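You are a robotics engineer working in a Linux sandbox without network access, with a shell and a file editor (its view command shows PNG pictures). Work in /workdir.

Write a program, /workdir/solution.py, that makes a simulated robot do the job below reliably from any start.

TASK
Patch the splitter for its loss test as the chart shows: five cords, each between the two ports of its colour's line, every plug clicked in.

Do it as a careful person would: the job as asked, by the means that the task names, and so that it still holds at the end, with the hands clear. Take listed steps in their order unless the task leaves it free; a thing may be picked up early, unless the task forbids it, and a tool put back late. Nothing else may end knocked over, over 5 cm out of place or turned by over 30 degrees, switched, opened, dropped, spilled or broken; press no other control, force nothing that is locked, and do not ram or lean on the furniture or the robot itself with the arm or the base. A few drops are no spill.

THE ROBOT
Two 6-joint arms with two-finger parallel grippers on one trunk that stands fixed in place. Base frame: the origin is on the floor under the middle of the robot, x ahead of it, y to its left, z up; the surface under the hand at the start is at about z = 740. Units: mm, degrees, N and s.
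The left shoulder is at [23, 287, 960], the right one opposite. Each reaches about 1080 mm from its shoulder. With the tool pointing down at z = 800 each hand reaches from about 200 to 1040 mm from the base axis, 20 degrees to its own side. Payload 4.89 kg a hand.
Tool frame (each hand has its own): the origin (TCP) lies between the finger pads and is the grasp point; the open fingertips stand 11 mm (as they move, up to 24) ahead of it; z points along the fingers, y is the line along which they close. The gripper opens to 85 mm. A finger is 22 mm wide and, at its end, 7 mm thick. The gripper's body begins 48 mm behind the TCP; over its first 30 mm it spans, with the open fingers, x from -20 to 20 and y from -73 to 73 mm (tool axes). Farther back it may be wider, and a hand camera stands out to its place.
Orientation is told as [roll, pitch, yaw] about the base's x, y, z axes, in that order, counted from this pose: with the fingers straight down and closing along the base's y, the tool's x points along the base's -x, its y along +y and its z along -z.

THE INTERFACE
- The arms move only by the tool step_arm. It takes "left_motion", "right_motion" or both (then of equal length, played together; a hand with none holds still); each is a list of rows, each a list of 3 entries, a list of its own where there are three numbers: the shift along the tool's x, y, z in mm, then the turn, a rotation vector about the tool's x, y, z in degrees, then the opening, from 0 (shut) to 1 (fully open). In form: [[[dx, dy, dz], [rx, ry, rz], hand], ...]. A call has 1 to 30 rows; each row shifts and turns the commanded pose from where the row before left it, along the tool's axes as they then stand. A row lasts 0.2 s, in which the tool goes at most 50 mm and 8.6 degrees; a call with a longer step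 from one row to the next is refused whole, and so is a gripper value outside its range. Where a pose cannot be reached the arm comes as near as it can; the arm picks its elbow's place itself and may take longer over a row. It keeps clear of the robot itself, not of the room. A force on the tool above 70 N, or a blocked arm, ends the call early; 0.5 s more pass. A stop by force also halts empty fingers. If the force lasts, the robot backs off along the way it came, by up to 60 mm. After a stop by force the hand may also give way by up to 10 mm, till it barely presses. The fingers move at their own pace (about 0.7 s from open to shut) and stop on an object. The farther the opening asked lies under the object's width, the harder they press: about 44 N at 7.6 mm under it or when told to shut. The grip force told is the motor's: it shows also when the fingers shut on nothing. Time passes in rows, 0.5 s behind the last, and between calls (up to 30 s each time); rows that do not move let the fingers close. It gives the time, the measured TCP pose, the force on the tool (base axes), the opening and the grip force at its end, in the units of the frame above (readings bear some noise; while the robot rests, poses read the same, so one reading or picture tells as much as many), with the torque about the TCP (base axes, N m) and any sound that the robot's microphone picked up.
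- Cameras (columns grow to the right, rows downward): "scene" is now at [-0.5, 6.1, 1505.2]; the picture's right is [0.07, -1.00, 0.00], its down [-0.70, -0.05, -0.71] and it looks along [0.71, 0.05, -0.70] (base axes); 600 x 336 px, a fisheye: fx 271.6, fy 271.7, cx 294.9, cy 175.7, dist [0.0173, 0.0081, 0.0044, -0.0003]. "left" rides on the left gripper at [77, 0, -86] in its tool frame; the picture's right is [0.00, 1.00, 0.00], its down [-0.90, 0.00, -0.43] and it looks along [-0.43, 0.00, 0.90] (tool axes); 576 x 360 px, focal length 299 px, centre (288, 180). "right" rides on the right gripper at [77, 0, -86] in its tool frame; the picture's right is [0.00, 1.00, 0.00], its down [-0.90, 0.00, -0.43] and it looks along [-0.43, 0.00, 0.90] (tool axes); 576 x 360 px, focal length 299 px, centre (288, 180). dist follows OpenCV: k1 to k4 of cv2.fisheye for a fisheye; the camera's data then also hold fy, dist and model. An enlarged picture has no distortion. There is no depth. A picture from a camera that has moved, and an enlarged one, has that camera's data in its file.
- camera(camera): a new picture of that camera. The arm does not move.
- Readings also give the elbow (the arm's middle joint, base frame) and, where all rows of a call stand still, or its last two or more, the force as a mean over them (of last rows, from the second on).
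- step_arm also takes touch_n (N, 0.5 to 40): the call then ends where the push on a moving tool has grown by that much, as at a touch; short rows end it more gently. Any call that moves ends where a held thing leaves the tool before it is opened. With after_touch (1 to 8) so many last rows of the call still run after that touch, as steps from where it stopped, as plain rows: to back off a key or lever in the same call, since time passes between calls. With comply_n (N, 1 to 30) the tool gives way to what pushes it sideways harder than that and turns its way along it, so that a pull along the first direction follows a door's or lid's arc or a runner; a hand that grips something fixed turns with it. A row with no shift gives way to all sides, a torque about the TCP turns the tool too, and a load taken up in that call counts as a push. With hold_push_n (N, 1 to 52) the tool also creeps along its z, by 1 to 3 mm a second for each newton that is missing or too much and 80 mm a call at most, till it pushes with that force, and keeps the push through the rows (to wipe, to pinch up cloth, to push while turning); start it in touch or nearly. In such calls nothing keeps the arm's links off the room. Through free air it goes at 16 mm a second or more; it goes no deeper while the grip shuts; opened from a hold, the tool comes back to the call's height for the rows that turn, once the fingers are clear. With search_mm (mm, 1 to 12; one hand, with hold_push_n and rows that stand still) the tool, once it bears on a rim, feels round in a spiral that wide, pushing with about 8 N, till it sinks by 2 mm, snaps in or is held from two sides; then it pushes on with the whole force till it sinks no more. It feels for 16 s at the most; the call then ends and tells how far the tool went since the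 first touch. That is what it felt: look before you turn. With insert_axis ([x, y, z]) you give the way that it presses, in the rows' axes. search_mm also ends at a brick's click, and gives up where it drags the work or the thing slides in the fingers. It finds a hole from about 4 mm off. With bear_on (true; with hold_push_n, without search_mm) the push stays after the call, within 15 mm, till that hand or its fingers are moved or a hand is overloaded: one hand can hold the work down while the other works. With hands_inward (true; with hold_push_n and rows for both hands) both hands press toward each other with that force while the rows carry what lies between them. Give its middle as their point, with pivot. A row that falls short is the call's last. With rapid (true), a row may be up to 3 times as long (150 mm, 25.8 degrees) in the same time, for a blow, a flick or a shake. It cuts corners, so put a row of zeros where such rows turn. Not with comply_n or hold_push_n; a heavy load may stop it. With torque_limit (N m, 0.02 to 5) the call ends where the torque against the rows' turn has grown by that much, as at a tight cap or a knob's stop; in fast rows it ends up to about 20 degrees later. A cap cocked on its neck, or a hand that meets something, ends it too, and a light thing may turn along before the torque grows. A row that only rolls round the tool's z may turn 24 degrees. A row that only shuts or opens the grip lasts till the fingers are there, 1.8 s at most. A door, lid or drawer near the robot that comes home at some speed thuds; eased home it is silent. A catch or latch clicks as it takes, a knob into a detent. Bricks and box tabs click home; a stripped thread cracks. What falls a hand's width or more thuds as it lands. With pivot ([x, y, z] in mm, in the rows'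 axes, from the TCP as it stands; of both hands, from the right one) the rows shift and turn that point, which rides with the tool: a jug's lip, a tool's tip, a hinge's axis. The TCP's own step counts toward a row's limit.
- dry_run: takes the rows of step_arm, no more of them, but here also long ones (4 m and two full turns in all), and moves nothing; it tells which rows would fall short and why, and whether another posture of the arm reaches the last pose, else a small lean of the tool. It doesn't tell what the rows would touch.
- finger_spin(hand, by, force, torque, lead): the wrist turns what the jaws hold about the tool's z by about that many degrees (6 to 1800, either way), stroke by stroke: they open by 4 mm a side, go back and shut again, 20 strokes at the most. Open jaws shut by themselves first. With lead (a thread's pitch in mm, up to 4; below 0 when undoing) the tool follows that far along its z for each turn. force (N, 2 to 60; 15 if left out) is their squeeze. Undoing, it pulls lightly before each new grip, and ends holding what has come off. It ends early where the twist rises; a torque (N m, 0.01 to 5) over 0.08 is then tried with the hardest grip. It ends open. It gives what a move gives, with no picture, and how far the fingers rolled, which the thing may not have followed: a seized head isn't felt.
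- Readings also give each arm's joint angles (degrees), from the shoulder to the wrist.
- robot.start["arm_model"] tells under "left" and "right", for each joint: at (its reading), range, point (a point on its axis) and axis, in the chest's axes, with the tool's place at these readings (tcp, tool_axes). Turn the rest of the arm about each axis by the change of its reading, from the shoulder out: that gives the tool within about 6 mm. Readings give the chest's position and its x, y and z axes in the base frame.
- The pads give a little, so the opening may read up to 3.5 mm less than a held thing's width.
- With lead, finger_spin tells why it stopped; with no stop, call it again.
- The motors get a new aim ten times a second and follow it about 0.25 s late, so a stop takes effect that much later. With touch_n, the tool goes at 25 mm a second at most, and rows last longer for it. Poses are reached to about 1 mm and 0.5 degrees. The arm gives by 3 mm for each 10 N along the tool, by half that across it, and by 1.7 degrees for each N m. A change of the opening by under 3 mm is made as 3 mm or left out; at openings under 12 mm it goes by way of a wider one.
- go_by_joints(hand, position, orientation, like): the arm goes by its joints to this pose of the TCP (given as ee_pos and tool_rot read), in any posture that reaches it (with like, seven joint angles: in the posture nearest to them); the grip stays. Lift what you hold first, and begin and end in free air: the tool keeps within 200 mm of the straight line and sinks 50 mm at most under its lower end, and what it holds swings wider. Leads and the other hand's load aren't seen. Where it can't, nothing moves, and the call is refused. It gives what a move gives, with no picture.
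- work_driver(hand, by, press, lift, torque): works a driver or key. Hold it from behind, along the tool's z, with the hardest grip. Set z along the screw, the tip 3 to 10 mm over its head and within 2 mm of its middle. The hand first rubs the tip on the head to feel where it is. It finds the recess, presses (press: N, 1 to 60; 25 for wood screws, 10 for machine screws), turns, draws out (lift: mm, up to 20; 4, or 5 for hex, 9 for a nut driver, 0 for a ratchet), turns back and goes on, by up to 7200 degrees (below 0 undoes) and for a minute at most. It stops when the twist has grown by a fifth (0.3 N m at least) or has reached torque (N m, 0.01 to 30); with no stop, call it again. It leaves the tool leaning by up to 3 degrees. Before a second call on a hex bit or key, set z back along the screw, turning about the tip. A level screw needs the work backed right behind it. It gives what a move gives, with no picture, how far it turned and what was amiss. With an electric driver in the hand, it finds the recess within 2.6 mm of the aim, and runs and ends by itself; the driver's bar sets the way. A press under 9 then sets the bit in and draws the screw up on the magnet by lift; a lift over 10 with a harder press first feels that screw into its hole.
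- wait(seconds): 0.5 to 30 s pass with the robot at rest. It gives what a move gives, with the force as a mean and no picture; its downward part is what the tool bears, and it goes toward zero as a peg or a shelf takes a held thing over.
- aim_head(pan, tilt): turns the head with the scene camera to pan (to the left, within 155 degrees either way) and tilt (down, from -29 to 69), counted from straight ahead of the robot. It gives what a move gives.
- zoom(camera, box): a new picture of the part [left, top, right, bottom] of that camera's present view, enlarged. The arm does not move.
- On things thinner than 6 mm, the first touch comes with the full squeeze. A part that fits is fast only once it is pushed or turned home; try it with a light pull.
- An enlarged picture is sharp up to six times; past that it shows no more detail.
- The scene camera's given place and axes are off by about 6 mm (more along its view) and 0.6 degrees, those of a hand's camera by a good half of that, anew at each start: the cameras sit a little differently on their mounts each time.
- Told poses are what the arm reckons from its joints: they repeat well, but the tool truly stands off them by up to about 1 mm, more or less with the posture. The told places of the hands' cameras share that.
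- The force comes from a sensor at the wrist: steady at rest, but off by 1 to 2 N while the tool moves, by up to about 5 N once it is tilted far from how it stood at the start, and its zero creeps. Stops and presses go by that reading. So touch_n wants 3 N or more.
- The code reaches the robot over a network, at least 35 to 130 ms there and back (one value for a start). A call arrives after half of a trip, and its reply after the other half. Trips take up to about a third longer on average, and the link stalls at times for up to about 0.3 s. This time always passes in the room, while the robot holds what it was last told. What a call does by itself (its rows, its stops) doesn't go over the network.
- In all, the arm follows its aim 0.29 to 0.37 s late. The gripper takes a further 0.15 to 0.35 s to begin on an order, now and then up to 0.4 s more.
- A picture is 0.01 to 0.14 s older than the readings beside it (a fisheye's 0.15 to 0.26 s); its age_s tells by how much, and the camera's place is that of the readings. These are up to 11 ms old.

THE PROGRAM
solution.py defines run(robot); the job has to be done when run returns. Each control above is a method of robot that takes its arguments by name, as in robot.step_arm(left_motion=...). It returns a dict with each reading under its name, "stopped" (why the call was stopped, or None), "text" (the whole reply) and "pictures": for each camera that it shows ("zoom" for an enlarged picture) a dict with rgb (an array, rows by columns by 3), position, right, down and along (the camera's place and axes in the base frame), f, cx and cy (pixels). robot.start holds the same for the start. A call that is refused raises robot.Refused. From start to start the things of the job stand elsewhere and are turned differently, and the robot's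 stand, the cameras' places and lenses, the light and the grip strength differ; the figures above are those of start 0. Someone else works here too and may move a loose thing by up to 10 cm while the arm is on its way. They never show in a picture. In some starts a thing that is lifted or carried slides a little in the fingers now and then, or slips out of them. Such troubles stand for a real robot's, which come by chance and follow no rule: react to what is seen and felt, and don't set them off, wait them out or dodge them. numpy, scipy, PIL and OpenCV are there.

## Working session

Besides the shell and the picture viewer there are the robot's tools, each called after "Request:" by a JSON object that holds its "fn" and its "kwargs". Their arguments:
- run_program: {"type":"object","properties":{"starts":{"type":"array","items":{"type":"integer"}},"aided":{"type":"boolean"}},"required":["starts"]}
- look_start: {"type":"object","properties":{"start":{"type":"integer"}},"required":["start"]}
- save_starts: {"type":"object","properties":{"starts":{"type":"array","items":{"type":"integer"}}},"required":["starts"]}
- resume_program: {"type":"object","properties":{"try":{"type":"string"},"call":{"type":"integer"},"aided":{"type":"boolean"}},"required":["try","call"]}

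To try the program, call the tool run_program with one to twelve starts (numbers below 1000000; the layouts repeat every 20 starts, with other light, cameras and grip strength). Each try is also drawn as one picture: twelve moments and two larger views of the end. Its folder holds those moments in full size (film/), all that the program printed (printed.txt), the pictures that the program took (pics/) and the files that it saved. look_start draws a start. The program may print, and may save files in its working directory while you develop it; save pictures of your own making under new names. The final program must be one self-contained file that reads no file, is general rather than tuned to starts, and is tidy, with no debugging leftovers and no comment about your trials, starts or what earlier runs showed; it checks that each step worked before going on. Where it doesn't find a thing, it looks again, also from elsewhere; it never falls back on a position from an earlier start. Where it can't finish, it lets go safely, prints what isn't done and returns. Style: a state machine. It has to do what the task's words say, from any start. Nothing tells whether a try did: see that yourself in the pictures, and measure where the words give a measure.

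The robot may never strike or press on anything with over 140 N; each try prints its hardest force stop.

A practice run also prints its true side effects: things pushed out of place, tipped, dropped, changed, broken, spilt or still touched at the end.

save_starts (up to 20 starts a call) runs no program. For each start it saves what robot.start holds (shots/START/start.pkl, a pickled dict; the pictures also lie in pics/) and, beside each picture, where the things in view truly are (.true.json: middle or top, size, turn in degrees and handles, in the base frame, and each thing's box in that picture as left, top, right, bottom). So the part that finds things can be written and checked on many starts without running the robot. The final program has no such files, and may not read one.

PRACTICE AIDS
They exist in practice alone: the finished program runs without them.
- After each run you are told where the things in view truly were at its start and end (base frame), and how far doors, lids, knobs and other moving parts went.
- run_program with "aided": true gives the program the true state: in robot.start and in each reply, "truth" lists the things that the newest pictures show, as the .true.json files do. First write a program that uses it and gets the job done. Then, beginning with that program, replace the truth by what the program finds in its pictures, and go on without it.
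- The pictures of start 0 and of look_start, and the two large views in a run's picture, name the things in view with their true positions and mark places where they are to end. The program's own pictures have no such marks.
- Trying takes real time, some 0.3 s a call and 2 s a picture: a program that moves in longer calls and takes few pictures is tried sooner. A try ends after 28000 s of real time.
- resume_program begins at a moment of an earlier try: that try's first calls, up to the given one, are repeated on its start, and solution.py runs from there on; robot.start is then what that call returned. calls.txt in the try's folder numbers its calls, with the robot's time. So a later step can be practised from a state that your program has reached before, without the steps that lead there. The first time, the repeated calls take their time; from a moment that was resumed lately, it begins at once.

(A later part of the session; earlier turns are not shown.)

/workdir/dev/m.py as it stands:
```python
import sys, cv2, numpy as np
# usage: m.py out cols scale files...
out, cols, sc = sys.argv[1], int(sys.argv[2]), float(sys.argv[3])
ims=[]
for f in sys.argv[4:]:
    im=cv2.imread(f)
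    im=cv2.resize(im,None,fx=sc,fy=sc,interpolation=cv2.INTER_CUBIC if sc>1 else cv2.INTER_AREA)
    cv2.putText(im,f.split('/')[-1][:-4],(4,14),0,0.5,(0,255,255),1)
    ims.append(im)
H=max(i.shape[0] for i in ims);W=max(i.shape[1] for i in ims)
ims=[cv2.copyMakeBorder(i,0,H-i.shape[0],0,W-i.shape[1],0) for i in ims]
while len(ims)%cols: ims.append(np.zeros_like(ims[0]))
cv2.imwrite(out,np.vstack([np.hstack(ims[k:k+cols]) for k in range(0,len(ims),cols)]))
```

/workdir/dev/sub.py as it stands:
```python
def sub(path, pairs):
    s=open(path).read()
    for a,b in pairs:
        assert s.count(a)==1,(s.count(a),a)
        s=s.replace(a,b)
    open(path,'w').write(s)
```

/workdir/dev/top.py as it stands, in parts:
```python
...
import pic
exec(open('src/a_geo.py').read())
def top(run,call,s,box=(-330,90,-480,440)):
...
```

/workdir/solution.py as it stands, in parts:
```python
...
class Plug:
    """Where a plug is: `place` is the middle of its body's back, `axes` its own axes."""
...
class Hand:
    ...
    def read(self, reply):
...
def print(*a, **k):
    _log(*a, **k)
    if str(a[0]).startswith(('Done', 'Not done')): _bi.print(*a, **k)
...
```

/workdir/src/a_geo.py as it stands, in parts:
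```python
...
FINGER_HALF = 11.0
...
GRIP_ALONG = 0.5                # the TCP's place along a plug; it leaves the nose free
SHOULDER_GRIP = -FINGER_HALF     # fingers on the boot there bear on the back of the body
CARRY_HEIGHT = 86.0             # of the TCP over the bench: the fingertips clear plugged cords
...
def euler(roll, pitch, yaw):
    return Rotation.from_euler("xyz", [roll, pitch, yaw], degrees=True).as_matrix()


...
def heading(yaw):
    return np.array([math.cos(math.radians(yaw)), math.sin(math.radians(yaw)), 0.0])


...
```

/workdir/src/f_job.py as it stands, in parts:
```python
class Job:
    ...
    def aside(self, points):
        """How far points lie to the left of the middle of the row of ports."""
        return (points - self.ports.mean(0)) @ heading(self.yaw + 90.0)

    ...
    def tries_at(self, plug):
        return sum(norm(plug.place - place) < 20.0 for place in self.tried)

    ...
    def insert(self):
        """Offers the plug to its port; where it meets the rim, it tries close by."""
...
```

```bash
cd /workdir && sed -n 300,770p src/f_job.py
```

```text
    def solve_ports(self, hand, rough, height_slack):
        mount, boxes, disagreement = self.bundle(hand, rough, height_slack)
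        if disagreement > 0.8:
            raise Setback(f"the {hand.side} hand's views of the ports disagree")
        seen = {BOX_OF_PORT[port] for _, _, pairs in hand.sightings for port, _ in pairs}
        hand.mount = mount
        hand.ports = {port: (mouth, boxes[BOX_OF_PORT[port], 3])
                      for port, mouth in enumerate(ports_of(boxes)) if BOX_OF_PORT[port] in seen}

    def merge_ports(self):
        self.ports = np.array([np.mean([hand.ports[port][0] for hand in self.hands if port in hand.ports], 0)
                               for port in range(len(PORT_NAMES))])
        self.yaw = bearing(self.ports[1] - self.ports[-1]) - 90.0
        self.bench = self.ports[:, 2].mean() - PORT_HEIGHT

    def feel_bench(self):
        """Each hand feels for the bench's height, which settles that of the ports."""
        self.scan_bench()
        for hand in self.hands:
            spot = self.free_spot([hand], self.spot(60.0, 120.0 * hand.sign))
            hand.grip = STRADDLE / FULL_OPENING
            level = (self.yaw, 0.0, 0.0)
            hand.follow([(self.above(spot, 150.0), level), (self.above(spot, TIP_AHEAD + 14.0), level)], 30.0)
            felt = hand.feel_down(self.bench - 3.0)
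            self.park(hand)
            if abs(felt - self.bench) > 3.0:
                raise Setback(f"the {hand.side} hand did not meet the bench where it should be")
            self.solve_ports(hand, self.ports * FLAT + (felt + PORT_HEIGHT) * UP, 0.3)
            hand.bench = felt
        self.merge_ports()
        return self.look

    # ---- states: one plug after the other

    def look(self):
        """Finds the loose plugs with the head."""
        if len(self.done) == len(PORT_NAMES) or self.in_doubt or any(hand.popped for hand in self.hands):
            return self.verify
        self.idle_rounds, self.rounds = self.idle_rounds + 1, self.rounds + 1
        if self.idle_rounds > PATIENCE or self.rounds > 6 * PATIENCE:
            return self.finish
        self.scan_bench()
        self.keep_best(plug for shot in self.shots for plug in self.find_loose(*shot)
                       if not any(plug.colour == other.colour and overlaps(plug, other) for other in self.phantoms))
        sure = [plug.colour for plug in self.loose if plug.score > 0.7]
        enough = all(sure.count(colour) >= min(self.wanted(colour), 2 - (colour in self.parked)) for colour in COLOURS)
        return self.choose if enough else self.search

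    def search(self):
        """Looks from above, with the hands' cameras, for plugs that the head does not make out."""
        found = list(self.loose)
        for hand in self.hands:
            for aside in (300.0, 100.0):
                target = self.spot(130.0, aside * hand.sign)
                place = self.spot(110.0 + 40.0 * (self.idle_rounds % 2), aside * hand.sign, 230.0)
                hand.go(hand.within_reach(place), (self.yaw, 0.0, 0.0))
                found += self.find_loose(*self.hand_shot(hand, target, 1.3))
            self.park(hand)
        self.keep_best(found)
        return self.choose

    def in_the_way(self, colour):
        """The colours of the cords still to be laid aside lest this one, once patched, cover their plugs."""
        left, right = self.aside(self.ports[sorted(self.chart[colour])])
        return {plug.colour for plug in self.loose for point in plug.at([-12.0, 12.0])
                if right - 28.0 < self.aside(point) < left + 28.0 and self.ahead(point) < BELLY
                and self.wanted(plug.colour) == 2} - self.parked - {colour}

    def choose(self):
        """Picks the next plug, its port and what is to be done with it.

        A cord that is begun is finished first. The others follow from right to left, each after those
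        that are in its way; one of these that cannot be patched yet itself is laid aside.
        """
        queue = sorted({plug.colour for plug in self.loose}, key=lambda colour: -max(self.chart[colour]))
        options = []
        for plug in self.loose:
            due = plug.colour in (self.in_the_way(queue[0]) or queue[:1])
            if self.wanted(plug.colour) == 1:
                cost, errand = 0.0, self.carry
            elif self.in_the_way(plug.colour):
                cost, errand = 2.0 if due else 6.0, self.lay_aside
            else:
                cost, errand = 2.0 if due else 4.0, self.lay_out
            port = max(set(self.chart[plug.colour]) - self.done)
            others = [plug_corners(other) for other in self.loose if other is not plug]
            cramped = fouls(self.above(plug.place, 1.0), plug.yaw, np.vstack([self.fixtures(), *others]), 2.0)
            cost += self.aside(plug.place) / 1000.0 + 0.5 * cramped + 0.7 * self.tries_at(plug) + 3.0 * (plug.score < 0.7)
            for hand in self.hands:
                if self.reaches(hand, plug.place):
                    suits = hand.sign < 0.0 if errand == self.lay_aside else self.serves(hand, port)
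                    options.append((cost + 1.5 * (not suits) - 1e-4 * hand.spare_reach(plug.place),
                                    plug, port, hand, errand))
        if not options:
            raise Setback("no loose plug is to be seen within reach")
        _, self.plug, self.port, self.hand, self.errand = min(options, key=lambda option: option[0])
        return self.inspect

    def tries_at(self, plug):
        return sum(norm(plug.place - place) < 20.0 for place in self.tried)

    def inspect(self):
        """Looks at the chosen plug from two places, and works out where the fingers can take it."""
        hand, rough = self.hand, self.plug
        tries = self.tries_at(rough)
        self.tried.append(rough.place)
        hand.grip = STRADDLE / FULL_OPENING
        place = hand.within_reach(max((self.above(rough.at(0.0, side), 170.0) for side in (80.0, -80.0)),
                                      key=hand.spare_reach))
        hand.go(place, (hand.nearest_yaw(place, rough.yaw), 0.0, 0.0))
        aslant = self.hand_shot(hand, rough.at(5.0), 2.4)
        seen = self.find_loose(*aslant)
        near = [plug for plug in seen if plug.colour == rough.colour and norm(plug.place - rough.place) < 30.0]
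        if not near:
            self.phantoms.append(rough)
            raise Setback(f"the {rough.colour} plug is not where it was seen")
        guess = min(near, key=lambda plug: norm(plug.place - rough.place) - 30.0 * plug.score)
        place = hand.within_reach(self.above(guess.at(GRIP_ALONG), BOX_HEIGHT + 30.0))
        hand.go(place, (hand.nearest_yaw(place, guess.yaw), 0.0, 0.0))
        in_line = self.hand_shot(hand, guess.at(5.0), 2.3)
        plug = self.plug = fit_plug([aslant, in_line], guess, (5.0, 5.0, 5.0, 10.0, 15.0, 10.0))
        if plug.score < 0.5:
            raise Setback(f"the two views of the {plug.colour} plug disagree")
        if -4.0 < plug.dip < 2.0:
            plug.axes = euler(0.0, 0.0, plug.yaw)
        gap = plug.at([0.0, BODY_LENGTH])[:, 2].min() - BODY_HALF[1] - hand.bench
        if gap < 2.5:                   # less than a cord: it rests on the bench
            plug.place = in_line[0].on_plane(in_line[0].project(plug.place), plug.place - gap * UP)
        self.obstacles = [plug_corners(other) for other in seen if other is not guess and other.score > 0.6]
        ways = self.ways_to_take(plug, [aslant, in_line])
        if tries % (len(ways) + 1) == len(ways):
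            return self.inspect_cord
        self.entry, self.grip_at = ways[tries % (len(ways) + 1)]
        return self.grasp

    def inspect_cord(self):
        """Finds a place on its cord by which a plug that leaves the fingers no room can be drawn out."""
        hand, plug = self.hand, self.plug
        shots = []
        for aside in (-50.0, 50.0):
            place = hand.within_reach(self.above(plug.at(-50.0, aside), 190.0))
            hand.go(place, (hand.nearest_yaw(place, plug.yaw), 0.0, 0.0))
            shots.append(self.hand_shot(hand, plug.at(-70.0), 1.2))
        course = trace_cord(shots, plug)
        options = []
        for step in range(1, len(course) - 2):
            point, yaw = course[step][0], bearing(course[step - 1][0] - course[step + 2][0])
            along = -BOOT_LENGTH - 6.0 * (step + 1)
            if point[2] < self.bench + 25.0 and self.has_room(point, yaw):
                beside = Plug(plug.colour, point, euler(0.0, 0.0, yaw)).at(*np.mgrid[-12:13:2, -14:15:2])
                clutter = min(view.sample(sum(masks[colour] for colour in COLOURS), beside).mean()
                              for view, masks in shots)
                options.append((60.0 * clutter + step, along, point, yaw))
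        if not options:
            raise Setback(f"the fingers have no room round the {plug.colour} plug or its cord")
        _, along, point, yaw = min(options, key=lambda option: option[0])
        self.plug = Plug(plug.colour, point - along * heading(yaw), euler(0.0, 0.0, yaw))     # as if the cord lay straight
        self.entry = self.grip_at = along
        return self.grasp

    def has_room(self, point, yaw):
        """Whether the fingers can come down round a point."""
        tips = self.above(point, 1.0)
        return (self.reaches(self.hand, tips) and not fouls(tips, yaw, self.fixtures(), 2.5)
                and not fouls(tips, yaw, self.obstacles, 0.0))

    def ways_to_take(self, plug, shots):
        """Pairs of places along the plug, best first: where to come down, and where to shut.

        From ahead of the nose the fingers push a crossing cord off the body. By its boot a plug
        can only be moved to a better place.
        """
        along = np.arange(-50.0, 60.0)
        crossed = cords_across(shots, plug, along)

        def is_bare(at):
            return not crossed[np.abs(along - at) <= FINGER_HALF + 1.5].any()

        forward, backward = GRIP_ALONG + np.arange(0.0, 46.0, 3.0), np.arange(-15.0, -31.0, -3.0)
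        swept = forward[np.cumprod([self.has_room(plug.at(at), plug.yaw) for at in forward]).astype(bool)]
        boot = [at for at in backward if self.has_room(plug.at(at), plug.yaw)]
        ways = ([(at, GRIP_ALONG) for at in swept if is_bare(at)][:1] + [(at, at) for at in boot if is_bare(at)][:1]
                + [(at, at) for at in swept[:1]] + [(at, at) for at in boot[:1]])
        return list(dict.fromkeys(ways))

    def grasp(self):
        """Comes down round the plug, shuts the fingers and checks what they hold."""
        hand, plug = self.hand, self.plug
        place = self.above(plug.at(self.entry), TIP_AHEAD + 13.0)
        lean = -4.0 if self.ahead(place) < 56.0 else 0.0        # lifts the gripper's front over the boxes
        angles = np.array([hand.nearest_yaw(place, plug.yaw), lean, 0.0])
        place += TIP_AHEAD * math.sin(math.radians(lean)) * heading(plug.yaw)
        hand.go(self.above(place, CARRY_HEIGHT), angles, 25.0)
        hand.go(place, angles, 10.0, touch_n=TUG)
        hand.settle(place, angles)
        felt = hand.feel_down(hand.bench)
        if felt > max(hand.bench + 4.5, plug.place[2]):
            raise Setback(f"the fingers came down on something beside the {plug.colour} plug")
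        hand.shift((0.9 + max(hand.force[2], 0.0) / ARM_STIFFNESS) * UP, 2.0)
        if self.entry != self.grip_at:
            hand.shift((self.grip_at - self.entry) * heading(plug.yaw), 4.0, touch_n=TUG)
        hand.set_opening(0.0)
        if hand.opening > 10.2 and hand.tips < hand.bench + 3.0:        # a cord beside the plug is caught
            hand.set_opening(STRADDLE)
            hand.shift((hand.bench + 3.5 - hand.tips) * UP, 2.0)
            hand.set_opening(0.0)
        if not hand.holding:
            raise Setback(f"the fingers shut on nothing at the {plug.colour} plug")
        if abs(felt - hand.bench) < 1.2:
            plug.place[2] += felt - hand.bench
        self.held = hand.in_tool(Plug(plug.colour, plug.place, euler(0.0, plug.dip, hand.angles[0])))
        self.held.place[1] = 0.0
        self.held_bias = None
        if self.errand == self.lay_aside:
            return self.errand
        if (self.grip_at == GRIP_ALONG and ON_SIDE < hand.opening < 10.2 and self.serves(hand, self.port)
                and self.see_held() and self.can_insert()):
            return self.errand
        return self.lay_aside if self.errand == self.lay_out else self.move_aside

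    def see_held(self):
        """Measures how the plug sits in the fingers. The first picture is the later ones' reference."""
        hand = self.hand
        view = hand.look(hand.in_room(self.held).at(8.0), 3.0)
        guess = hand.in_room(self.held)
        face = find_top_face(view, guess, hand.white)
        if face is None:
            return False
        plug, left_over = fit_held(view, guess, face, self.held_bias)
        self.held = hand.in_tool(plug)
        if self.held_bias is None:
            self.held_bias = left_over
        return True

    def levelling_pitch(self):
        """The tool's pitch that makes the held plug level."""
        return -math.degrees(math.asin(self.held.axes[2, 0]))

    def can_insert(self):
        """Whether the plug is held well enough, with its nose free, to be pushed home."""
        grip_along = self.held.place[0]
        return -5.0 < grip_along < 3.0 and self.held.place[2] < 26.0 and -24.0 < self.levelling_pitch() < 10.0

    def carry_to(self, goal, yaw):
        """Lifts the plug and takes it over `goal`, round the boxes; a cord that goes taut stops it."""
        hand = self.hand
        start, goal = self.above(hand.place, CARRY_HEIGHT), self.above(goal, CARRY_HEIGHT)
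        clear = start + min(self.ahead(start) - STAND_OFF, 0.0) * heading(self.yaw)
        hand.follow([(start, None), (clear, None), (goal, (hand.nearest_yaw(goal, yaw), 0.0, 0.0))], 15.0, touch_n=TUG)

    def carry(self):
        mouth, yaw = self.hand.ports[self.port]
        self.carry_to(mouth - STAND_OFF * heading(yaw), yaw)
        return self.insert

    def lift_into(self, lanes):
        """Lifts the held cord out from among the others, and lowers it along a lane, free plug first."""
        hand = self.hand
        lane = self.free_lane(lanes, self.held.colour)
        over = hand.place - 90.0 * heading(hand.angles[0])
        over = self.spot(np.clip(self.ahead(over), 110.0, self.depth - 110.0), self.aside(over), HANG_HEIGHT)
        hand.follow([(self.above(hand.place, CARRY_HEIGHT), None), (hand.within_reach(over), None)], 15.0, touch_n=TUG)
        steps = np.diff(lane, axis=0)
        ways = np.cumsum(np.linalg.norm(steps, axis=1))
        poses = [(hand.within_reach(self.above(point, max(PAY_OUT - way, CARRY_HEIGHT))),
                  (hand.nearest_yaw(point, bearing(step)), 0.0, 0.0))
                 for point, step, way in zip(lane[1:], steps, ways) if way > 50.0]
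        hand.go(hand.within_reach(self.above(poses[0][0], HANG_HEIGHT)), poses[0][1], 15.0, touch_n=TUG)
        hand.follow(poses + [(self.above(lane[-1], CARRY_HEIGHT), None)], 15.0, touch_n=TUG)

    def lay_out(self):
        """Brings the held plug before its port such that its mate comes to lie near the bench's front."""
        aside = self.aside(self.ports[self.port])
        self.lift_into([curve(self.spot(self.depth - 68.0, aside + offset), self.spot(self.depth - 105.0, aside),
                              self.spot(STAND_OFF, aside)) for offset in np.arange(240.0, 100.0, -20.0)])
        return self.insert

    def lay_aside(self):
        """Lays the held cord where it is out of the way."""
        self.lift_into([curve(*(self.spot(*point) for point in lane)) for lane in PARKING_LANES])
        self.parked.add(self.held.colour)
        return self.lay_down

    def insert(self):
        """Offers the plug to its port; where it meets the rim, it tries close by."""
        hand = self.hand
        mouth, yaw = hand.ports[self.port]
        way = heading(yaw)
        for attempt, (left, up) in enumerate(AIM_OFFSETS):
            if attempt % 3 == 0:
                hand.go(self.above(mouth - STAND_OFF * way, CARRY_HEIGHT), None, 10.0)
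                if not (hand.holding and self.see_held() and self.can_insert()):
                    raise Setback(f"the {self.held.colour} plug has moved in the fingers")
            angles = np.array([yaw, np.clip(self.levelling_pitch(), -18.0, 3.0), 0.0])
            place = (mouth + left * heading(yaw + 90.0) + up * UP - 5.0 * way
                     - tool_axes(*angles) @ self.held.at(BODY_LENGTH))
            if attempt % 3 == 0:
                hand.follow([(self.above(place - 10.0 * way, CARRY_HEIGHT), angles), (place - 6.0 * way, angles)],
                            10.0, touch_n=TUG)
            hand.go(place, angles, 3.0)
            hand.settle(place, angles)
            self.in_doubt = True
            if self.press_home(2.0):
                return self.release
            if self.depth_in_port() > HOME_DEPTH - 3.0:         # deep without a click: it slid in the fingers
                home = self.seated(self.port, hand)
                out = standing_out(hand.look(home.at(8.0), 3.0), home)
                if out < HOME_DEPTH - 2.5:
                    self.plug = Plug(home.colour, home.at(-out), home.axes)
                    return self.press_again
                self.draw_back()
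                break
            self.draw_back()
        raise Setback(f"the {self.held.colour} plug does not go into port {PORT_NAMES[self.port]}")

    def depth_in_port(self):
        mouth, yaw = self.hand.ports[self.port]
        return float((self.hand.in_room(self.held).at(BODY_LENGTH) - mouth) @ heading(yaw))

    def draw_back(self):
        self.hand.shift(-(max(self.depth_in_port(), 0.0) + 8.0) * heading(self.yaw), 3.0)

    def press_home(self, rim_depth):
        """Pushes the held plug along its port as far as it goes, and eases off; tells whether it clicked.

        Up to `rim_depth` the plug may be on the port's rim, so it is pushed only lightly.
        """
        hand = self.hand
        way, ease = heading(hand.ports[self.port][1]), hand.force
        hand.shift((HOME_DEPTH + 1.0 - self.depth_in_port()) * way, 1.5, touch_n=TOUCH)
        clicked, trail = "snap" in hand.reply["text"], []
        for _ in range(18):
            trail.append((self.depth_in_port(), float((ease - hand.force) @ way)))
            stopped = hand.shift(2.0 * way, 1.0)
            clicked = clicked or "snap" in hand.reply["text"]
            depth, push = self.depth_in_port(), float((ease - hand.force) @ way)
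            slack = [deep for deep, force in trail if force < push - (3.0 if clicked else 10.0)]
            halted = bool(slack) and depth - slack[-1] < 0.6
            enough = 10.0 if clicked else PROBE_PUSH if depth < rim_depth else HARDEST_PUSH - 12.0
            if (stopped or push > HARDEST_PUSH - 7.0 or (halted and push > enough)
                    or depth > HOME_DEPTH + (1.5 if clicked else 2.5)):
                break
        hand.shift((hand.force - ease) / ARM_STIFFNESS * [1.0, 1.0, 0.5], 2.0)
        return clicked

    def release(self):
        self.done.add(self.port)
        self.clicked.add(self.port)
        self.tried, self.phantoms, self.idle_rounds, self.in_doubt = [], [], 0, False
        print(f"The {self.held.colour} plug has clicked into {PORT_NAMES[self.port]}.")
        return self.leave_port

    def leave_port(self):
        self.hand.set_opening(STRADDLE)
        self.hand.shift(20.0 * UP - 5.0 * heading(self.yaw), 10.0)
        return self.look

    def move_aside(self):
        """Takes the held plug to a bare spot; a cord that is plugged at its other end is drawn out straight."""
        hand, mate = self.hand, self.partner(self.port)
        hands = [hand] if self.serves(hand, self.port) else self.hands
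        if mate in self.done:
            tail = self.seated(mate).at(-BOOT_LENGTH)
            spot = self.free_spot(hands, self.spot(self.depth - 75.0, self.aside(tail) + 250.0), tail)
            yaw = self.yaw + math.copysign(125.0, self.aside(spot) - self.aside(tail))
        else:
            spot, yaw = self.free_spot(hands, hand.place), hand.angles[0]
        self.carry_to(spot + self.held.place[0] * heading(yaw), yaw)
        return self.lay_down

    def lay_down(self):
        """Lowers what the fingers hold onto the bench, clear of the ports, and lets go."""
        hand = self.hand
        if hand.tips > self.bench + 20.0 and self.before_boxes(hand.place):
            hand.shift(min(self.ahead(hand.place) - STAND_OFF, 0.0) * heading(self.yaw), 10.0, touch_n=TUG)
        hand.shift(min(self.bench + 12.0 - hand.tips, 0.0) * UP, 10.0, touch_n=TUG)
        hand.feel_down(hand.bench)
        hand.shift((1.0 if hand.opening > ON_SIDE else 6.0) * UP, 2.0)       # a twisted cord needs room to turn
        hand.set_opening(STRADDLE)
        return self.look

    # ---- states: checking, backing off and ending

    def verify(self):
        """Looks at every port. A plug that stands out is pressed again or, if that was in vain, drawn out."""
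        standing = []
        self.park(self.hand)
        if any(hand.popped for hand in self.hands):
            self.clicked.clear()
        for hand, groups in zip(self.hands, (PORT_GROUPS[:2], PORT_GROUPS[2:])):
            hand.popped = False
            for group in groups:
                middle = np.mean([self.seated(port, hand).place for port in group], 0)
                hand.go(hand.within_reach(self.above(middle, BOX_HEIGHT + 45.0)), (self.yaw, 0.0, 0.0))
                view, masks = self.hand_shot(hand, middle, 2.6)
                self.done.difference_update(group)
                for port in group:
                    plug = self.seated(port, hand)
                    out = standing_out(view, plug)
                    plug.place = plug.at(-out)
                    if not shows_plug(view, masks, plug):
                        self.pressed_again.discard(port)
                    elif out < 1.4 or port in self.clicked & self.pressed_again:
                        self.done.add(port)
                    else:
                        standing.append((port, hand, plug))
            self.park(hand)
        self.in_doubt = bool(standing)
        if not standing:
            return self.finish if len(self.done) == len(PORT_NAMES) else self.look
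        self.port, self.hand, self.plug = standing[0]
        angles, place = np.array([self.plug.yaw, 0.0, 0.0]), self.plug.at(SHOULDER_GRIP - 2.0)
        self.hand.grip = STRADDLE / FULL_OPENING
        self.hand.follow([(self.above(place, BOX_HEIGHT + 45.0), angles), (self.above(place, CARRY_HEIGHT), angles)])
        self.hand.settle(self.above(place, CARRY_HEIGHT), angles)
        return self.draw_out if self.port in self.pressed_again else self.press_again

    def take_in_port(self, along):
        """Shuts the fingers on a plug that stands in its port, at this place along it."""
        hand, plug = self.hand, self.plug
        hand.set_opening(STRADDLE)
        hand.go(plug.at(along, 0.0, TIP_AHEAD - 5.0), (plug.yaw, 0.0, 0.0), 3.0, touch_n=2.0 * TUG)
        hand.set_opening(0.0)
        if not hand.holding:
            raise Setback(f"the {plug.colour} plug has fallen out of port {PORT_NAMES[self.port]}")
        self.held = hand.in_tool(plug)

    def press_again(self):
        """Takes the boot of a plug that stands out of its port, and pushes on the back of its body."""
        self.pressed_again.add(self.port)
        self.take_in_port(SHOULDER_GRIP - 2.0)
        self.held.place = self.held.at(-2.0)        # the fingers slide up to the body first
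        return self.release if self.press_home(-2.0) else self.leave_port

    def draw_out(self):
        """Takes a plug that is stuck in its port out again, to be laid down and taken anew."""
        self.take_in_port(-2.0)
        self.draw_back()
        raise Setback(f"the {self.plug.colour} plug was stuck in port {PORT_NAMES[self.port]}")

    def recover(self):
        """Puts down what is held, frees the fingers and starts over with a new look."""
        self.idle_rounds += 1
        if self.idle_rounds > PATIENCE:
            return self.finish
        if any(hand.bench is None for hand in self.hands):
            return self.survey
        if self.hand is None:
            return self.look
        if self.hand.holding:
            snagged = self.hand.reply["stopped"] is not None
            return self.lay_down if snagged else self.move_aside
        self.hand.set_opening(STRADDLE)
        return self.look

    def finish(self):
        """Lets go of everything and takes both hands clear."""
        if self.hand is not None and self.hand.holding:
            self.lay_down()
        for hand in self.hands:
            self.park(hand)
            hand.set_opening(FULL_OPENING)
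        return None


def run(robot):
    Job(robot).run()
```

```bash
cd /workdir && for s in 76 79 88; do echo == $s; grep -h "press \|verify\|out " runs/028_start$s/log.txt | cut -c1-200; done; cat dev/hook.py | head -150; ls runs/028_start76
```

```text
== 76
>>> brown D right lay_out a 124 r 255 min 0.91
  press 139 True 2.5/-1 2.5/2 3.2/7 4.0/11 5.5/12 8.3/13* 9.1/16 9.1/22 9.2/2 off [-0.1, 0.1] F [-3.0, 1.0, -1.0]
  press 170 True 2.9/-3 3.0/3 3.5/7 4.8/10 7.4/9* 9.3/10 9.3/17 9.3/1 off [-0.3, 0.2] F [-1.0, -1.0, 0.0]
>>> green C right lay_out a -37 r 706 min 0.91
  press 210 True -0.3/-1 -0.0/1 1.9/4 3.3/6 4.9/9 6.7/9* 8.2/11 8.4/17 8.4/1 off [-0.2, 0.3] F [-1.0, 0.0, -1.0]
  press 246 True 2.6/-1 2.5/6 3.4/8 4.3/14 5.1/17 7.7/13* 9.7/15 9.7/19 9.8/1 off [-0.1, -0.0] F [-2.0, 2.0, -1.0]
>>> orange B right lay_out a 133 r 20 min 0.95
  press 282 True 1.8/-1 1.9/6 2.3/9 3.4/12 4.1/17 4.7/21 8.9/15* 9.3/19 9.5/3 off [-0.1, -0.0] F [-4.0, -1.0, 2.0]
  press 317 True 2.2/-1 2.3/3 3.0/9 4.0/11 4.5/15 6.9/14 9.1/14* 9.3/18 9.4/4 off [0.0, 0.1] F [-4.0, 2.0, 2.0]
>>> yellow IN right lay_out a 62 r 156 min 0.96
  press 359 True 2.8/-1 2.8/6 3.7/9 4.6/12 5.4/15 8.8/11* 9.9/16 10.0/23 10.0/-1 off [-0.4, -0.3] F [0.0, 3.0, -2.0]
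  press 392 True 3.3/-1 3.5/6 4.1/9 5.2/12 8.2/10* 9.4/10 9.8/15 9.8/2 off [-0.2, -0.8] F [-4.0, 1.0, -3.0]
>>> blue A right lay_out a -32 r 614 min 1.0
  press 431 True -1.0/-1 0.1/2 1.0/4 2.4/7 3.5/10 5.8/10 7.5/10* 7.9/16 7.9/3 off [-0.3, 0.3] F [-3.0, 0.0, 1.0]
  press 467 True 1.7/-2 1.6/2 2.3/6 3.4/11 4.1/14 4.9/19 7.7/17* 8.9/16 9.3/21 9.4/4 off [-0.1, -0.1] F [-4.0, 2.0, -0.0]
 out yel 0.8; out yel -0.2; out blu -0.4; out ora -0.4; out gre -0.4; out bro -0.3; out blu 0.5; out ora 0.8; out gre 0.0; out bro -0.1;Done: all five cords are patched.
== 79
>>> brown D right lay_out a 75 r 244 min 0.85
  press 146 True -0.3/0 0.7/3 2.0/5 2.7/8 3.7/12 4.5/15 7.4/14* 9.1/14 9.1/19 9.2/3 off [-0.0, 0.0] F [-4.0, 3.0, 1.0]
  press 183 True 2.7/-1 2.7/6 3.5/8 4.5/11 6.1/12 8.6/12* 9.3/16 9.6/20 9.6/3 off [0.1, -0.5] F [-4.0, 0.0, -2.0]
>>> green C right lay_out a -36 r 708 min 0.84
  press 222 True 2.1/-2 2.2/5 3.3/8 3.9/10 6.1/11 7.8/11* 7.9/18 7.8/3 off [0.1, -0.3] F [-4.0, 0.0, -1.0]
  press 261 True 0.6/-1 1.1/2 2.3/5 3.2/8 4.0/11 4.9/14 7.5/13* 9.4/15 9.4/19 9.5/3 off [0.1, -0.2] F [-4.0, 2.0, 0.0]
>>> orange B right lay_out a 124 r 11 min 0.78
  press 327 True 2.3/-1 2.3/3 2.5/8 3.9/12 4.6/16 7.2/14 8.8/14* 9.2/19 9.3/2 off [-0.1, -0.0] F [-2.0, 3.0, -2.0]
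  press 359 True 2.8/-0 2.8/3 3.7/9 4.4/11 5.8/12 7.8/12* 9.3/14 9.4/21 9.4/3 off [0.2, -0.3] F [-5.0, 3.0, -1.0]
>>> blue A right lay_out a -35 r 615 min 0.78
  press 402 True 0.8/-2 0.7/6 1.3/9 2.5/13 3.3/17 4.0/20 6.6/17* 7.9/20 8.2/27 8.2/2 off [0.0, -0.1] F [-3.0, 3.0, -1.0]
  press 442 True 1.1/-1 1.2/3 2.1/9 3.1/13 3.5/17 4.3/19 6.3/18 9.1/18* 9.3/21 9.5/25 9.5/4 off [0.1, -0.3] F [-6.0, 3.0, 1.0]
>>> yellow IN right lay_out a -38 r 708 min 0.78
  press 482 True -0.6/-1 0.4/1 1.7/4 2.9/6 4.7/8 6.9/8* 8.7/8 8.7/16 8.6/0 off [0.1, 0.3] F [-2.0, 4.0, -1.0]
  press 516 True 2.0/-1 2.0/5 3.2/8 4.3/12 7.2/9 9.1/11* 9.2/15 9.2/3 off [0.2, -0.2] F [-3.0, 0.0, 0.0]
 out yel 1.0; out yel -0.6; out blu -0.6; out ora -0.7; out gre -0.7; out bro -0.6; out blu 0.2; out ora 0.7; out gre 0.2; out bro -0.1;Done: all five cords are patched.
== 88
>>> brown D right lay_out a 41 r 235 min 0.89
  press 140 True 0.0/-0 0.8/3 1.5/5 2.7/8 3.5/12 4.0/15 7.4/13* 9.0/13 9.1/20 9.1/2 off [-0.2, 0.0] F [-2.0, 3.0, -2.0]
  press 173 True 2.1/-1 2.2/3 2.2/8 3.3/11 4.0/15 5.0/19 8.1/16* 9.4/19 9.6/25 9.6/4 off [-0.2, -0.1] F [-4.0, 2.0, -1.0]
>>> green C right lay_out a -35 r 705 min 0.89
  press 214 True 0.4/0 0.5/6 1.0/9 2.3/13 3.0/17 3.7/22 4.2/24 8.5/18* 8.6/23 8.6/6 off [0.0, 0.4] F [-5.0, -0.0, 2.0]
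  press 252 True -0.1/-0 1.2/2 2.6/4 3.7/8 4.4/11 6.2/12 8.4/12* 9.7/15 9.8/22 9.9/3 off [0.0, -0.4] F [-3.0, 2.0, -2.0]
>>> yellow IN left lay_out a 52 r 184 min 0.98
  press 292 True 2.1/-1 2.1/2 2.2/7 3.3/12 4.0/15 6.3/16 8.1/16* 8.8/21 9.2/24 9.2/5 off [-0.3, -0.0] F [-4.0, -3.0, -2.0]
  press 367 True 0.2/-1 1.1/3 1.9/6 3.4/10 3.9/13 4.8/16 7.8/15* 9.4/18 9.4/23 9.4/4 off [-0.1, -0.1] F [-3.0, -3.0, 1.0]
>>> blue A right lay_out a -30 r 614 min 0.98
  press 403 True 2.8/-1 2.8/5 3.2/10 3.9/14 4.7/18 6.5/19 8.4/17* 8.8/23 8.9/2 off [0.2, 0.5] F [-2.0, 2.0, -1.0]
  press 436 True -0.6/1 0.7/3 1.5/5 2.8/9 4.0/12 6.1/12 8.4/12* 8.9/17 8.8/2 off [-0.1, 0.1] F [-1.0, -0.0, -0.0]
>>> orange B left lay_out a 32 r -86 min 0.98
>>> orange B right lay_out a 242 r 327 min 1.0
  press 507 True -0.7/-0 0.1/4 1.4/6 2.1/9 3.3/13 5.2/14 7.1/14* 8.4/17 8.5/23 8.5/4 off [-0.1, 0.7] F [-3.0, 2.0, -0.0]
  press 545 True 0.1/-1 0.6/2 2.1/4 3.2/6 5.4/9 6.7/9 8.8/10* 8.9/16 8.9/4 off [-0.1, -0.1] F [-4.0, -3.0, 0.0]
 out yel -0.3; out yel -0.2; out blu -0.2; out ora -0.4; out gre -0.5; out bro -0.4; out blu 0.4; out ora 0.4; out gre 0.0; out bro 0.2;Done: all five cords are patched.


import pickle as _pk, time as _time
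_last = {}
import builtins as _bi
_logf = open('log.txt', 'w')
def _log(*a, **k): _bi.print(*a, **k, file=_logf, flush=True)
def print(*a, **k):
    _log(*a, **k)
    if str(a[0]).startswith(('Done', 'Not done')): _bi.print(*a, **k)
def _r(v, n=1): return np.round(np.array(v, float), n).tolist()
def _truth(colour, near):
    tr = [t for t in _last.get('truth', []) if t['name'] == colour + ' cord plug']
    if not tr: return None
    return min(tr, key=lambda t: norm(np.array(t['centre']) - near))
def _ts(t): return '' if t is None else f"T {t['centre']} y{wrap(t['yaw'] + 90):.0f} t{t['tilt']} {t['foot_top_z']}"
class _Spy:
    def __init__(s, r): s._r = r; s.start = r.start; s.Refused = r.Refused; s.n = _BASE
    def __getattr__(s, k):
        def call(**kw):
            o = getattr(s._r, k)(**kw); s.n += 1; _last['n'] = s.n
            if 'pictures' in o and o['pictures']: _last['truth'] = o.get('truth', [])
            if 'clock' in o: _last['t'] = o['clock']
            for l in o.get('text', '').split('\n'):
                if l.startswith('heard') and 'snap' not in l: print('   !', s.n, l)
            st = o.get('stopped')
            if st and not ('touch_n' in kw and kw['touch_n'] == TOUCH and 'push' in st + 'push' and 'left the' not in st): print('   !', s.n, st[:150])
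            return o
        return call
def _wrap(name, before=None, after=None):
    orig = getattr(Job, name)
    def f(self, *a):
        if before: before(self, *a)
        out = None
        try:
            out = orig(self, *a); return out
        finally:
            if after: after(self, out, *a)
    f.__name__ = name
    setattr(Job, name, f)
def _save(self):
    print('--- call', _last.get('n'), 't', _last.get('t'))
    d = {k: v for k, v in self.__dict__.items() if k in ('ports', 'yaw', 'chart', 'done', 'head_mount', 'depth', 'bench', 'parked', 'clicked')}
    d['hands'] = [{k: getattr(h, k) for k in ('mount', 'white', 'ports', 'bench', 'posture', 'correction', 'pictures', 'camera_axes')} for h in self.hands]
    _pk.dump(d, open(f"state_{_last['n']:04d}.pkl", 'wb'))
_wrap('look', _save)
_wrap('solve_ports', None, lambda s, o, h, *a: print('ports', h.side, _r(h.mount, 2), [_r(h.ports[p][0]) for p in (0, 1, 6) if p in h.ports], [len(x[2]) for x in h.sightings], 'z', _r(a[0][0, 2] - PORT_HEIGHT)))
_wrap('search', lambda s: print('SEARCH', [(p.colour[:2], round(275 - s.aside(p.place)), round(s.ahead(p.place)), round(float(p.score), 2)) for p in s.loose if p.score <= 0.7], len(s.loose) + len(s.done)))
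_wrap('choose', None, lambda s, o: o and print('>>>', s.plug.colour, PORT_NAMES[s.port], s.hand.side, s.errand.__name__, 'a', round(s.ahead(s.plug.place)), 'r', round(275 - s.aside(s.plug.place)), 'min', round(float(min(p.score for p in s.loose)), 2)))
_wrap('inspect', None, lambda s, o: print('  fit', _r(s.plug.at(2.0)), 'y', round(s.plug.yaw), 'dip', round(s.plug.dip), 's', round(float(s.plug.score), 2), _ts(_truth(s.plug.colour, s.plug.place)), 'way', s.entry, s.grip_at))
_wrap('grasp', None, lambda s, o: print('  grasp', _last['n'], 'tips', _r(s.hand.tips - s.hand.bench), 'op', s.hand.opening, o and o.__name__))
def _seen(s, o):
    t = _truth(s.held.colour, s.hand.place)
    print('  held', _last['n'], o, _r(s.held.place), 'p', round(s.levelling_pitch(), 1), '' if t is None else f"T {_r((np.array(t['centre']) - s.hand.place) @ s.hand.axes + [2, 0, 0])} t{t['tilt']}")
_wrap('see_held', None, _seen)
_trail = []
_sh = Hand.shift
def _shift(h, *a, **k):
    o = _sh(h, *a, **k)
    j = _last.get('job')
    if j: _trail.append('%.1f/%.0f%s' % (j.depth_in_port(), (_last['ease'] - h.force) @ heading(j.yaw), '*' * ('snap' in h.reply['text'])))
    return o
Hand.shift = _shift
def _pb(s, *a): _trail.clear(); _last['job'] = s; _last['ease'] = s.hand.force
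def _pa(s, o, *a):
    _last['job'] = None
    print('  press', _last['n'], o, ' '.join(_trail), 'off', _r((s.hand.in_room(s.held).at(BODY_LENGTH) - s.hand.ports[s.port][0])[1:]), 'F', _r(s.hand.force, 0))
_wrap('press_home', _pb, _pa)
_wrap('inspect_cord', None, lambda s, o: print('  cord', _last['n'], s.entry, _r(s.plug.at(s.entry)), round(s.plug.yaw)))
_wrap('press_again', lambda s: print('  PRESS AGAIN', _last['n']))
_wrap('draw_out', lambda s: print('  DRAW OUT', _last['n']))
_wrap('lay_down', None, lambda s, o: print('  laid', _last['n'], _r(s.hand.place, 0)))
_fl = Job.free_lane
def _free_lane(s, *a):
    lane = _fl(s, *a); print('  lane', _last['n'], 'r', round(275 - s.aside(lane[0])), '->', round(275 - s.aside(lane[-1]))); return lane
Job.free_lane = _free_lane
_fp = fit_plug
_fits = []
def fit_plug(shots, guess, *a, **k):
    out = _fp(shots, guess, *a, **k)
    _fits.append(dict(n=_last['n'], views=[(v.rgb.astype(np.uint8), v.f, v.centre, v.position, v.axes) for v, m in shots], guess=(guess.colour, guess.place, guess.axes), truth=_truth(guess.colour, guess.place), bench=_last['J'].hand.bench, white=_last['J'].hand.white, ports=_last['J'].ports))
    _pk.dump(_fits, open('fits.pkl', 'wb'))
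    return out
_so = standing_out
def standing_out(v, home):
    out = _so(v, home); print(' out', home.colour[:3], round(out, 1), end=';'); return out
_BASE = 0
def run(robot):
    spy = _Spy(robot); _last["n"] = _BASE
    if _RESUME:
        s0 = _pk.load(open(_RESUME.rsplit('/', 1)[0] + '/start.pkl', 'rb'))
        spy.start = {**s0, **{k: v for k, v in robot.start.items() if k != 'pictures' and 'joint' not in k}}
    else: s0 = dict(robot.start)
    _pk.dump(s0, open('start.pkl', 'wb'))
    job = _last['J'] = Job(spy)
    if _RESUME:
        d = _pk.load(open(_RESUME, 'rb'))
        for h, hd in zip(job.hands, d.pop('hands')): h.correction = np.zeros(3); h.pictures = 0; h.__dict__.update(hd); h.grip = STRADDLE / FULL_OPENING; h.read(spy.start)
        job.__dict__.update(d)
        job.head = View(robot.camera(camera='scene')['pictures']['scene'])
        job.survey = job.look
    _PREP(job)
    job.run()
_RESUME = None
_PREP = lambda job: None
calls.txt
film
film.png
fits.pkl
log.txt
pics
printed.txt
solution.py
start.pkl
state_0057.pkl
state_0081.pkl
state_0105.pkl
state_0141.pkl
state_0172.pkl
state_0212.pkl
state_0248.pkl
state_0284.pkl
state_0319.pkl
state_0361.pkl
state_0394.pkl
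state_0433.pkl
state_0469.pkl
```

```bash
cd /workdir && cat runs/028_start76/printed.txt | cut -c1-300 | tail -40; ls runs/028_start76/pics | tail -12; tail -25 runs/028_start76/calls.txt | cut -c1-200
```

```text
Done: all five cords are patched.
502_zoom.json
502_zoom.png
525_zoom.json
525_zoom.png
527_zoom.json
527_zoom.png
530_zoom.json
530_zoom.png
532_zoom.json
532_zoom.png
534_zoom.json
534_zoom.png
462 1063.7 s step_arm
463 1064.8 s step_arm
464 1065.9 s step_arm
465 1067.0 s step_arm
466 1068.0 s step_arm
467 1069.5 s step_arm
468 1071.2 s step_arm
469 1072.5 s step_arm
470 1075.1 s step_arm
471 1079.8 s step_arm
472 1084.0 s step_arm
473 1087.7 s step_arm
474 1087.8 s zoom
475 1090.2 s step_arm
476 1090.2 s zoom
477 1093.8 s step_arm
478 1097.7 s step_arm
479 1097.8 s zoom
480 1100.1 s step_arm
481 1100.2 s zoom
482 1101.3 s step_arm
483 1101.4 s zoom
484 1104.8 s step_arm
485 1107.5 s step_arm
486 1110.3 s step_arm
```

```bash
cd /workdir && ls runs/028_start76/pics | grep png | tail -6; python dev/m.py /tmp/v.png 2 1.0 runs/028_start76/pics/532_zoom.png runs/028_start76/pics/534_zoom.png runs/028_start76/pics/530_zoom.png runs/028_start76/pics/527_zoom.png; cat dev/build.sh
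```

```text
502_zoom.png
525_zoom.png
527_zoom.png
530_zoom.png
532_zoom.png
534_zoom.png
#!/bin/bash
cd /workdir; cat src/[a-f]_*.py $1 > solution.py; python3 -m py_compile solution.py && wc -l solution.py
```

View /tmp/v.png

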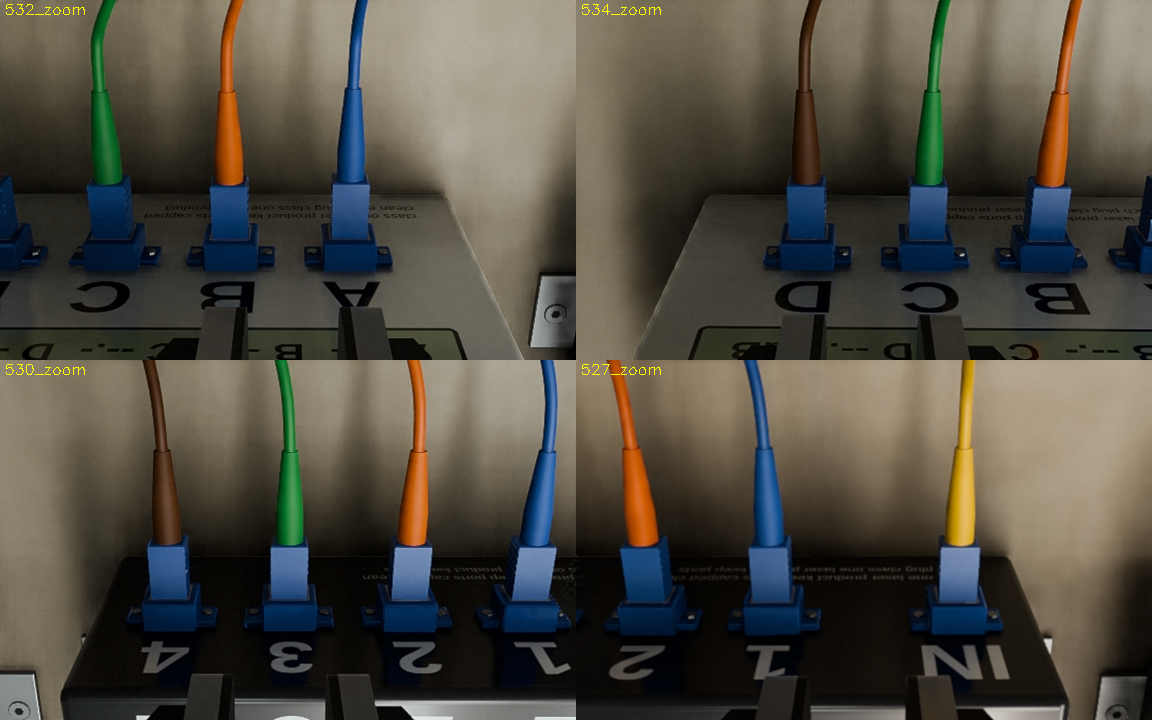

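```bash
cd /workdir && dev/build.sh && awk 'length>120{print FILENAME": "FNR": "length}' src/*.py; python -m pyflakes solution.py 2>&1 | head; python - <<'E'
import ast,re
src=open('/workdir/solution.py').read()
t=ast.parse(src)
names=[]
for n in ast.walk(t):
    if isinstance(n,(ast.FunctionDef,ast.ClassDef)): names.append(n.name)
for n in t.body:
    if isinstance(n,ast.Assign):
        for x in n.targets:
            if isinstance(x,ast.Name): names.append(x.id)
for nm in sorted(set(names)):
    c=len(re.findall(r'\b'+nm+r'\b',src))
    if c<2: print('unused',nm)
attrs=set(re.findall(r'self\.(\w+)',src))
for a in sorted(attrs):
    c=len(re.findall(r'\.'+a+r'\b',src))
    if c<2 and a not in names: print('attr once',a)
# unused locals
for f in ast.walk(t):
    if isinstance(f,ast.FunctionDef):
        st={n.id for n in ast.walk(f) if isinstance(n,ast.Name) and isinstance(n.ctx,ast.Store)}
        ld={n.id for n in ast.walk(f) if isinstance(n,ast.Name) and isinstance(n.ctx,ast.Load)}
        args={a.arg for a in f.args.args}-{'self'}
        u=(st|args)-ld-{'_'}
        if u: print(f.name,u)
E
```

```text
1623 solution.py
src/f_job.py: 387: 122
src/f_job.py: 456: 123
python3.13: No module named pyflakes
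```

```bash
cd /workdir && cat dev/sub.py && python - <<'E'
import sys; sys.path.insert(0,'dev')
from sub import sub
sub('src/f_job.py',[
("""            cost += self.aside(plug.place) / 1000.0 + 0.5 * cramped + 0.7 * self.tries_at(plug) + 3.0 * (plug.score < 0.7)
""","""            cost += self.aside(plug.place) / 1000.0 + 0.5 * cramped
            cost += 0.7 * self.tries_at(plug) + 3.0 * (plug.score < 0.7)
"""),
("""        self.plug = Plug(plug.colour, point - along * heading(yaw), euler(0.0, 0.0, yaw))     # as if the cord lay straight
""","""        self.plug = Plug(plug.colour, point - along * heading(yaw), euler(0.0, 0.0, yaw))   # as if it lay straight
"""),
])
sub('src/a_geo.py',[
("SHOULDER_GRIP = -FINGER_HALF     # fingers","SHOULDER_GRIP = -FINGER_HALF    # fingers"),
])
E
dev/build.sh && awk 'length>120{print FILENAME": "FNR": "length}' solution.py; grep -n "truth\|pickle\|open(\|_RESUME\|start [0-9]" solution.py; tail -5 solution.py; md5sum solution.py; cp solution.py dev/final_v1.py
```

```text
def sub(path, pairs):
    s=open(path).read()
    for a,b in pairs:
        assert s.count(a)==1,(s.count(a),a)
        s=s.replace(a,b)
    open(path,'w').write(s)
1624 solution.py
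        return None


def run(robot):
    Job(robot).run()
f7bbebd2aec5c1511c928218cb4878df  solution.py
```

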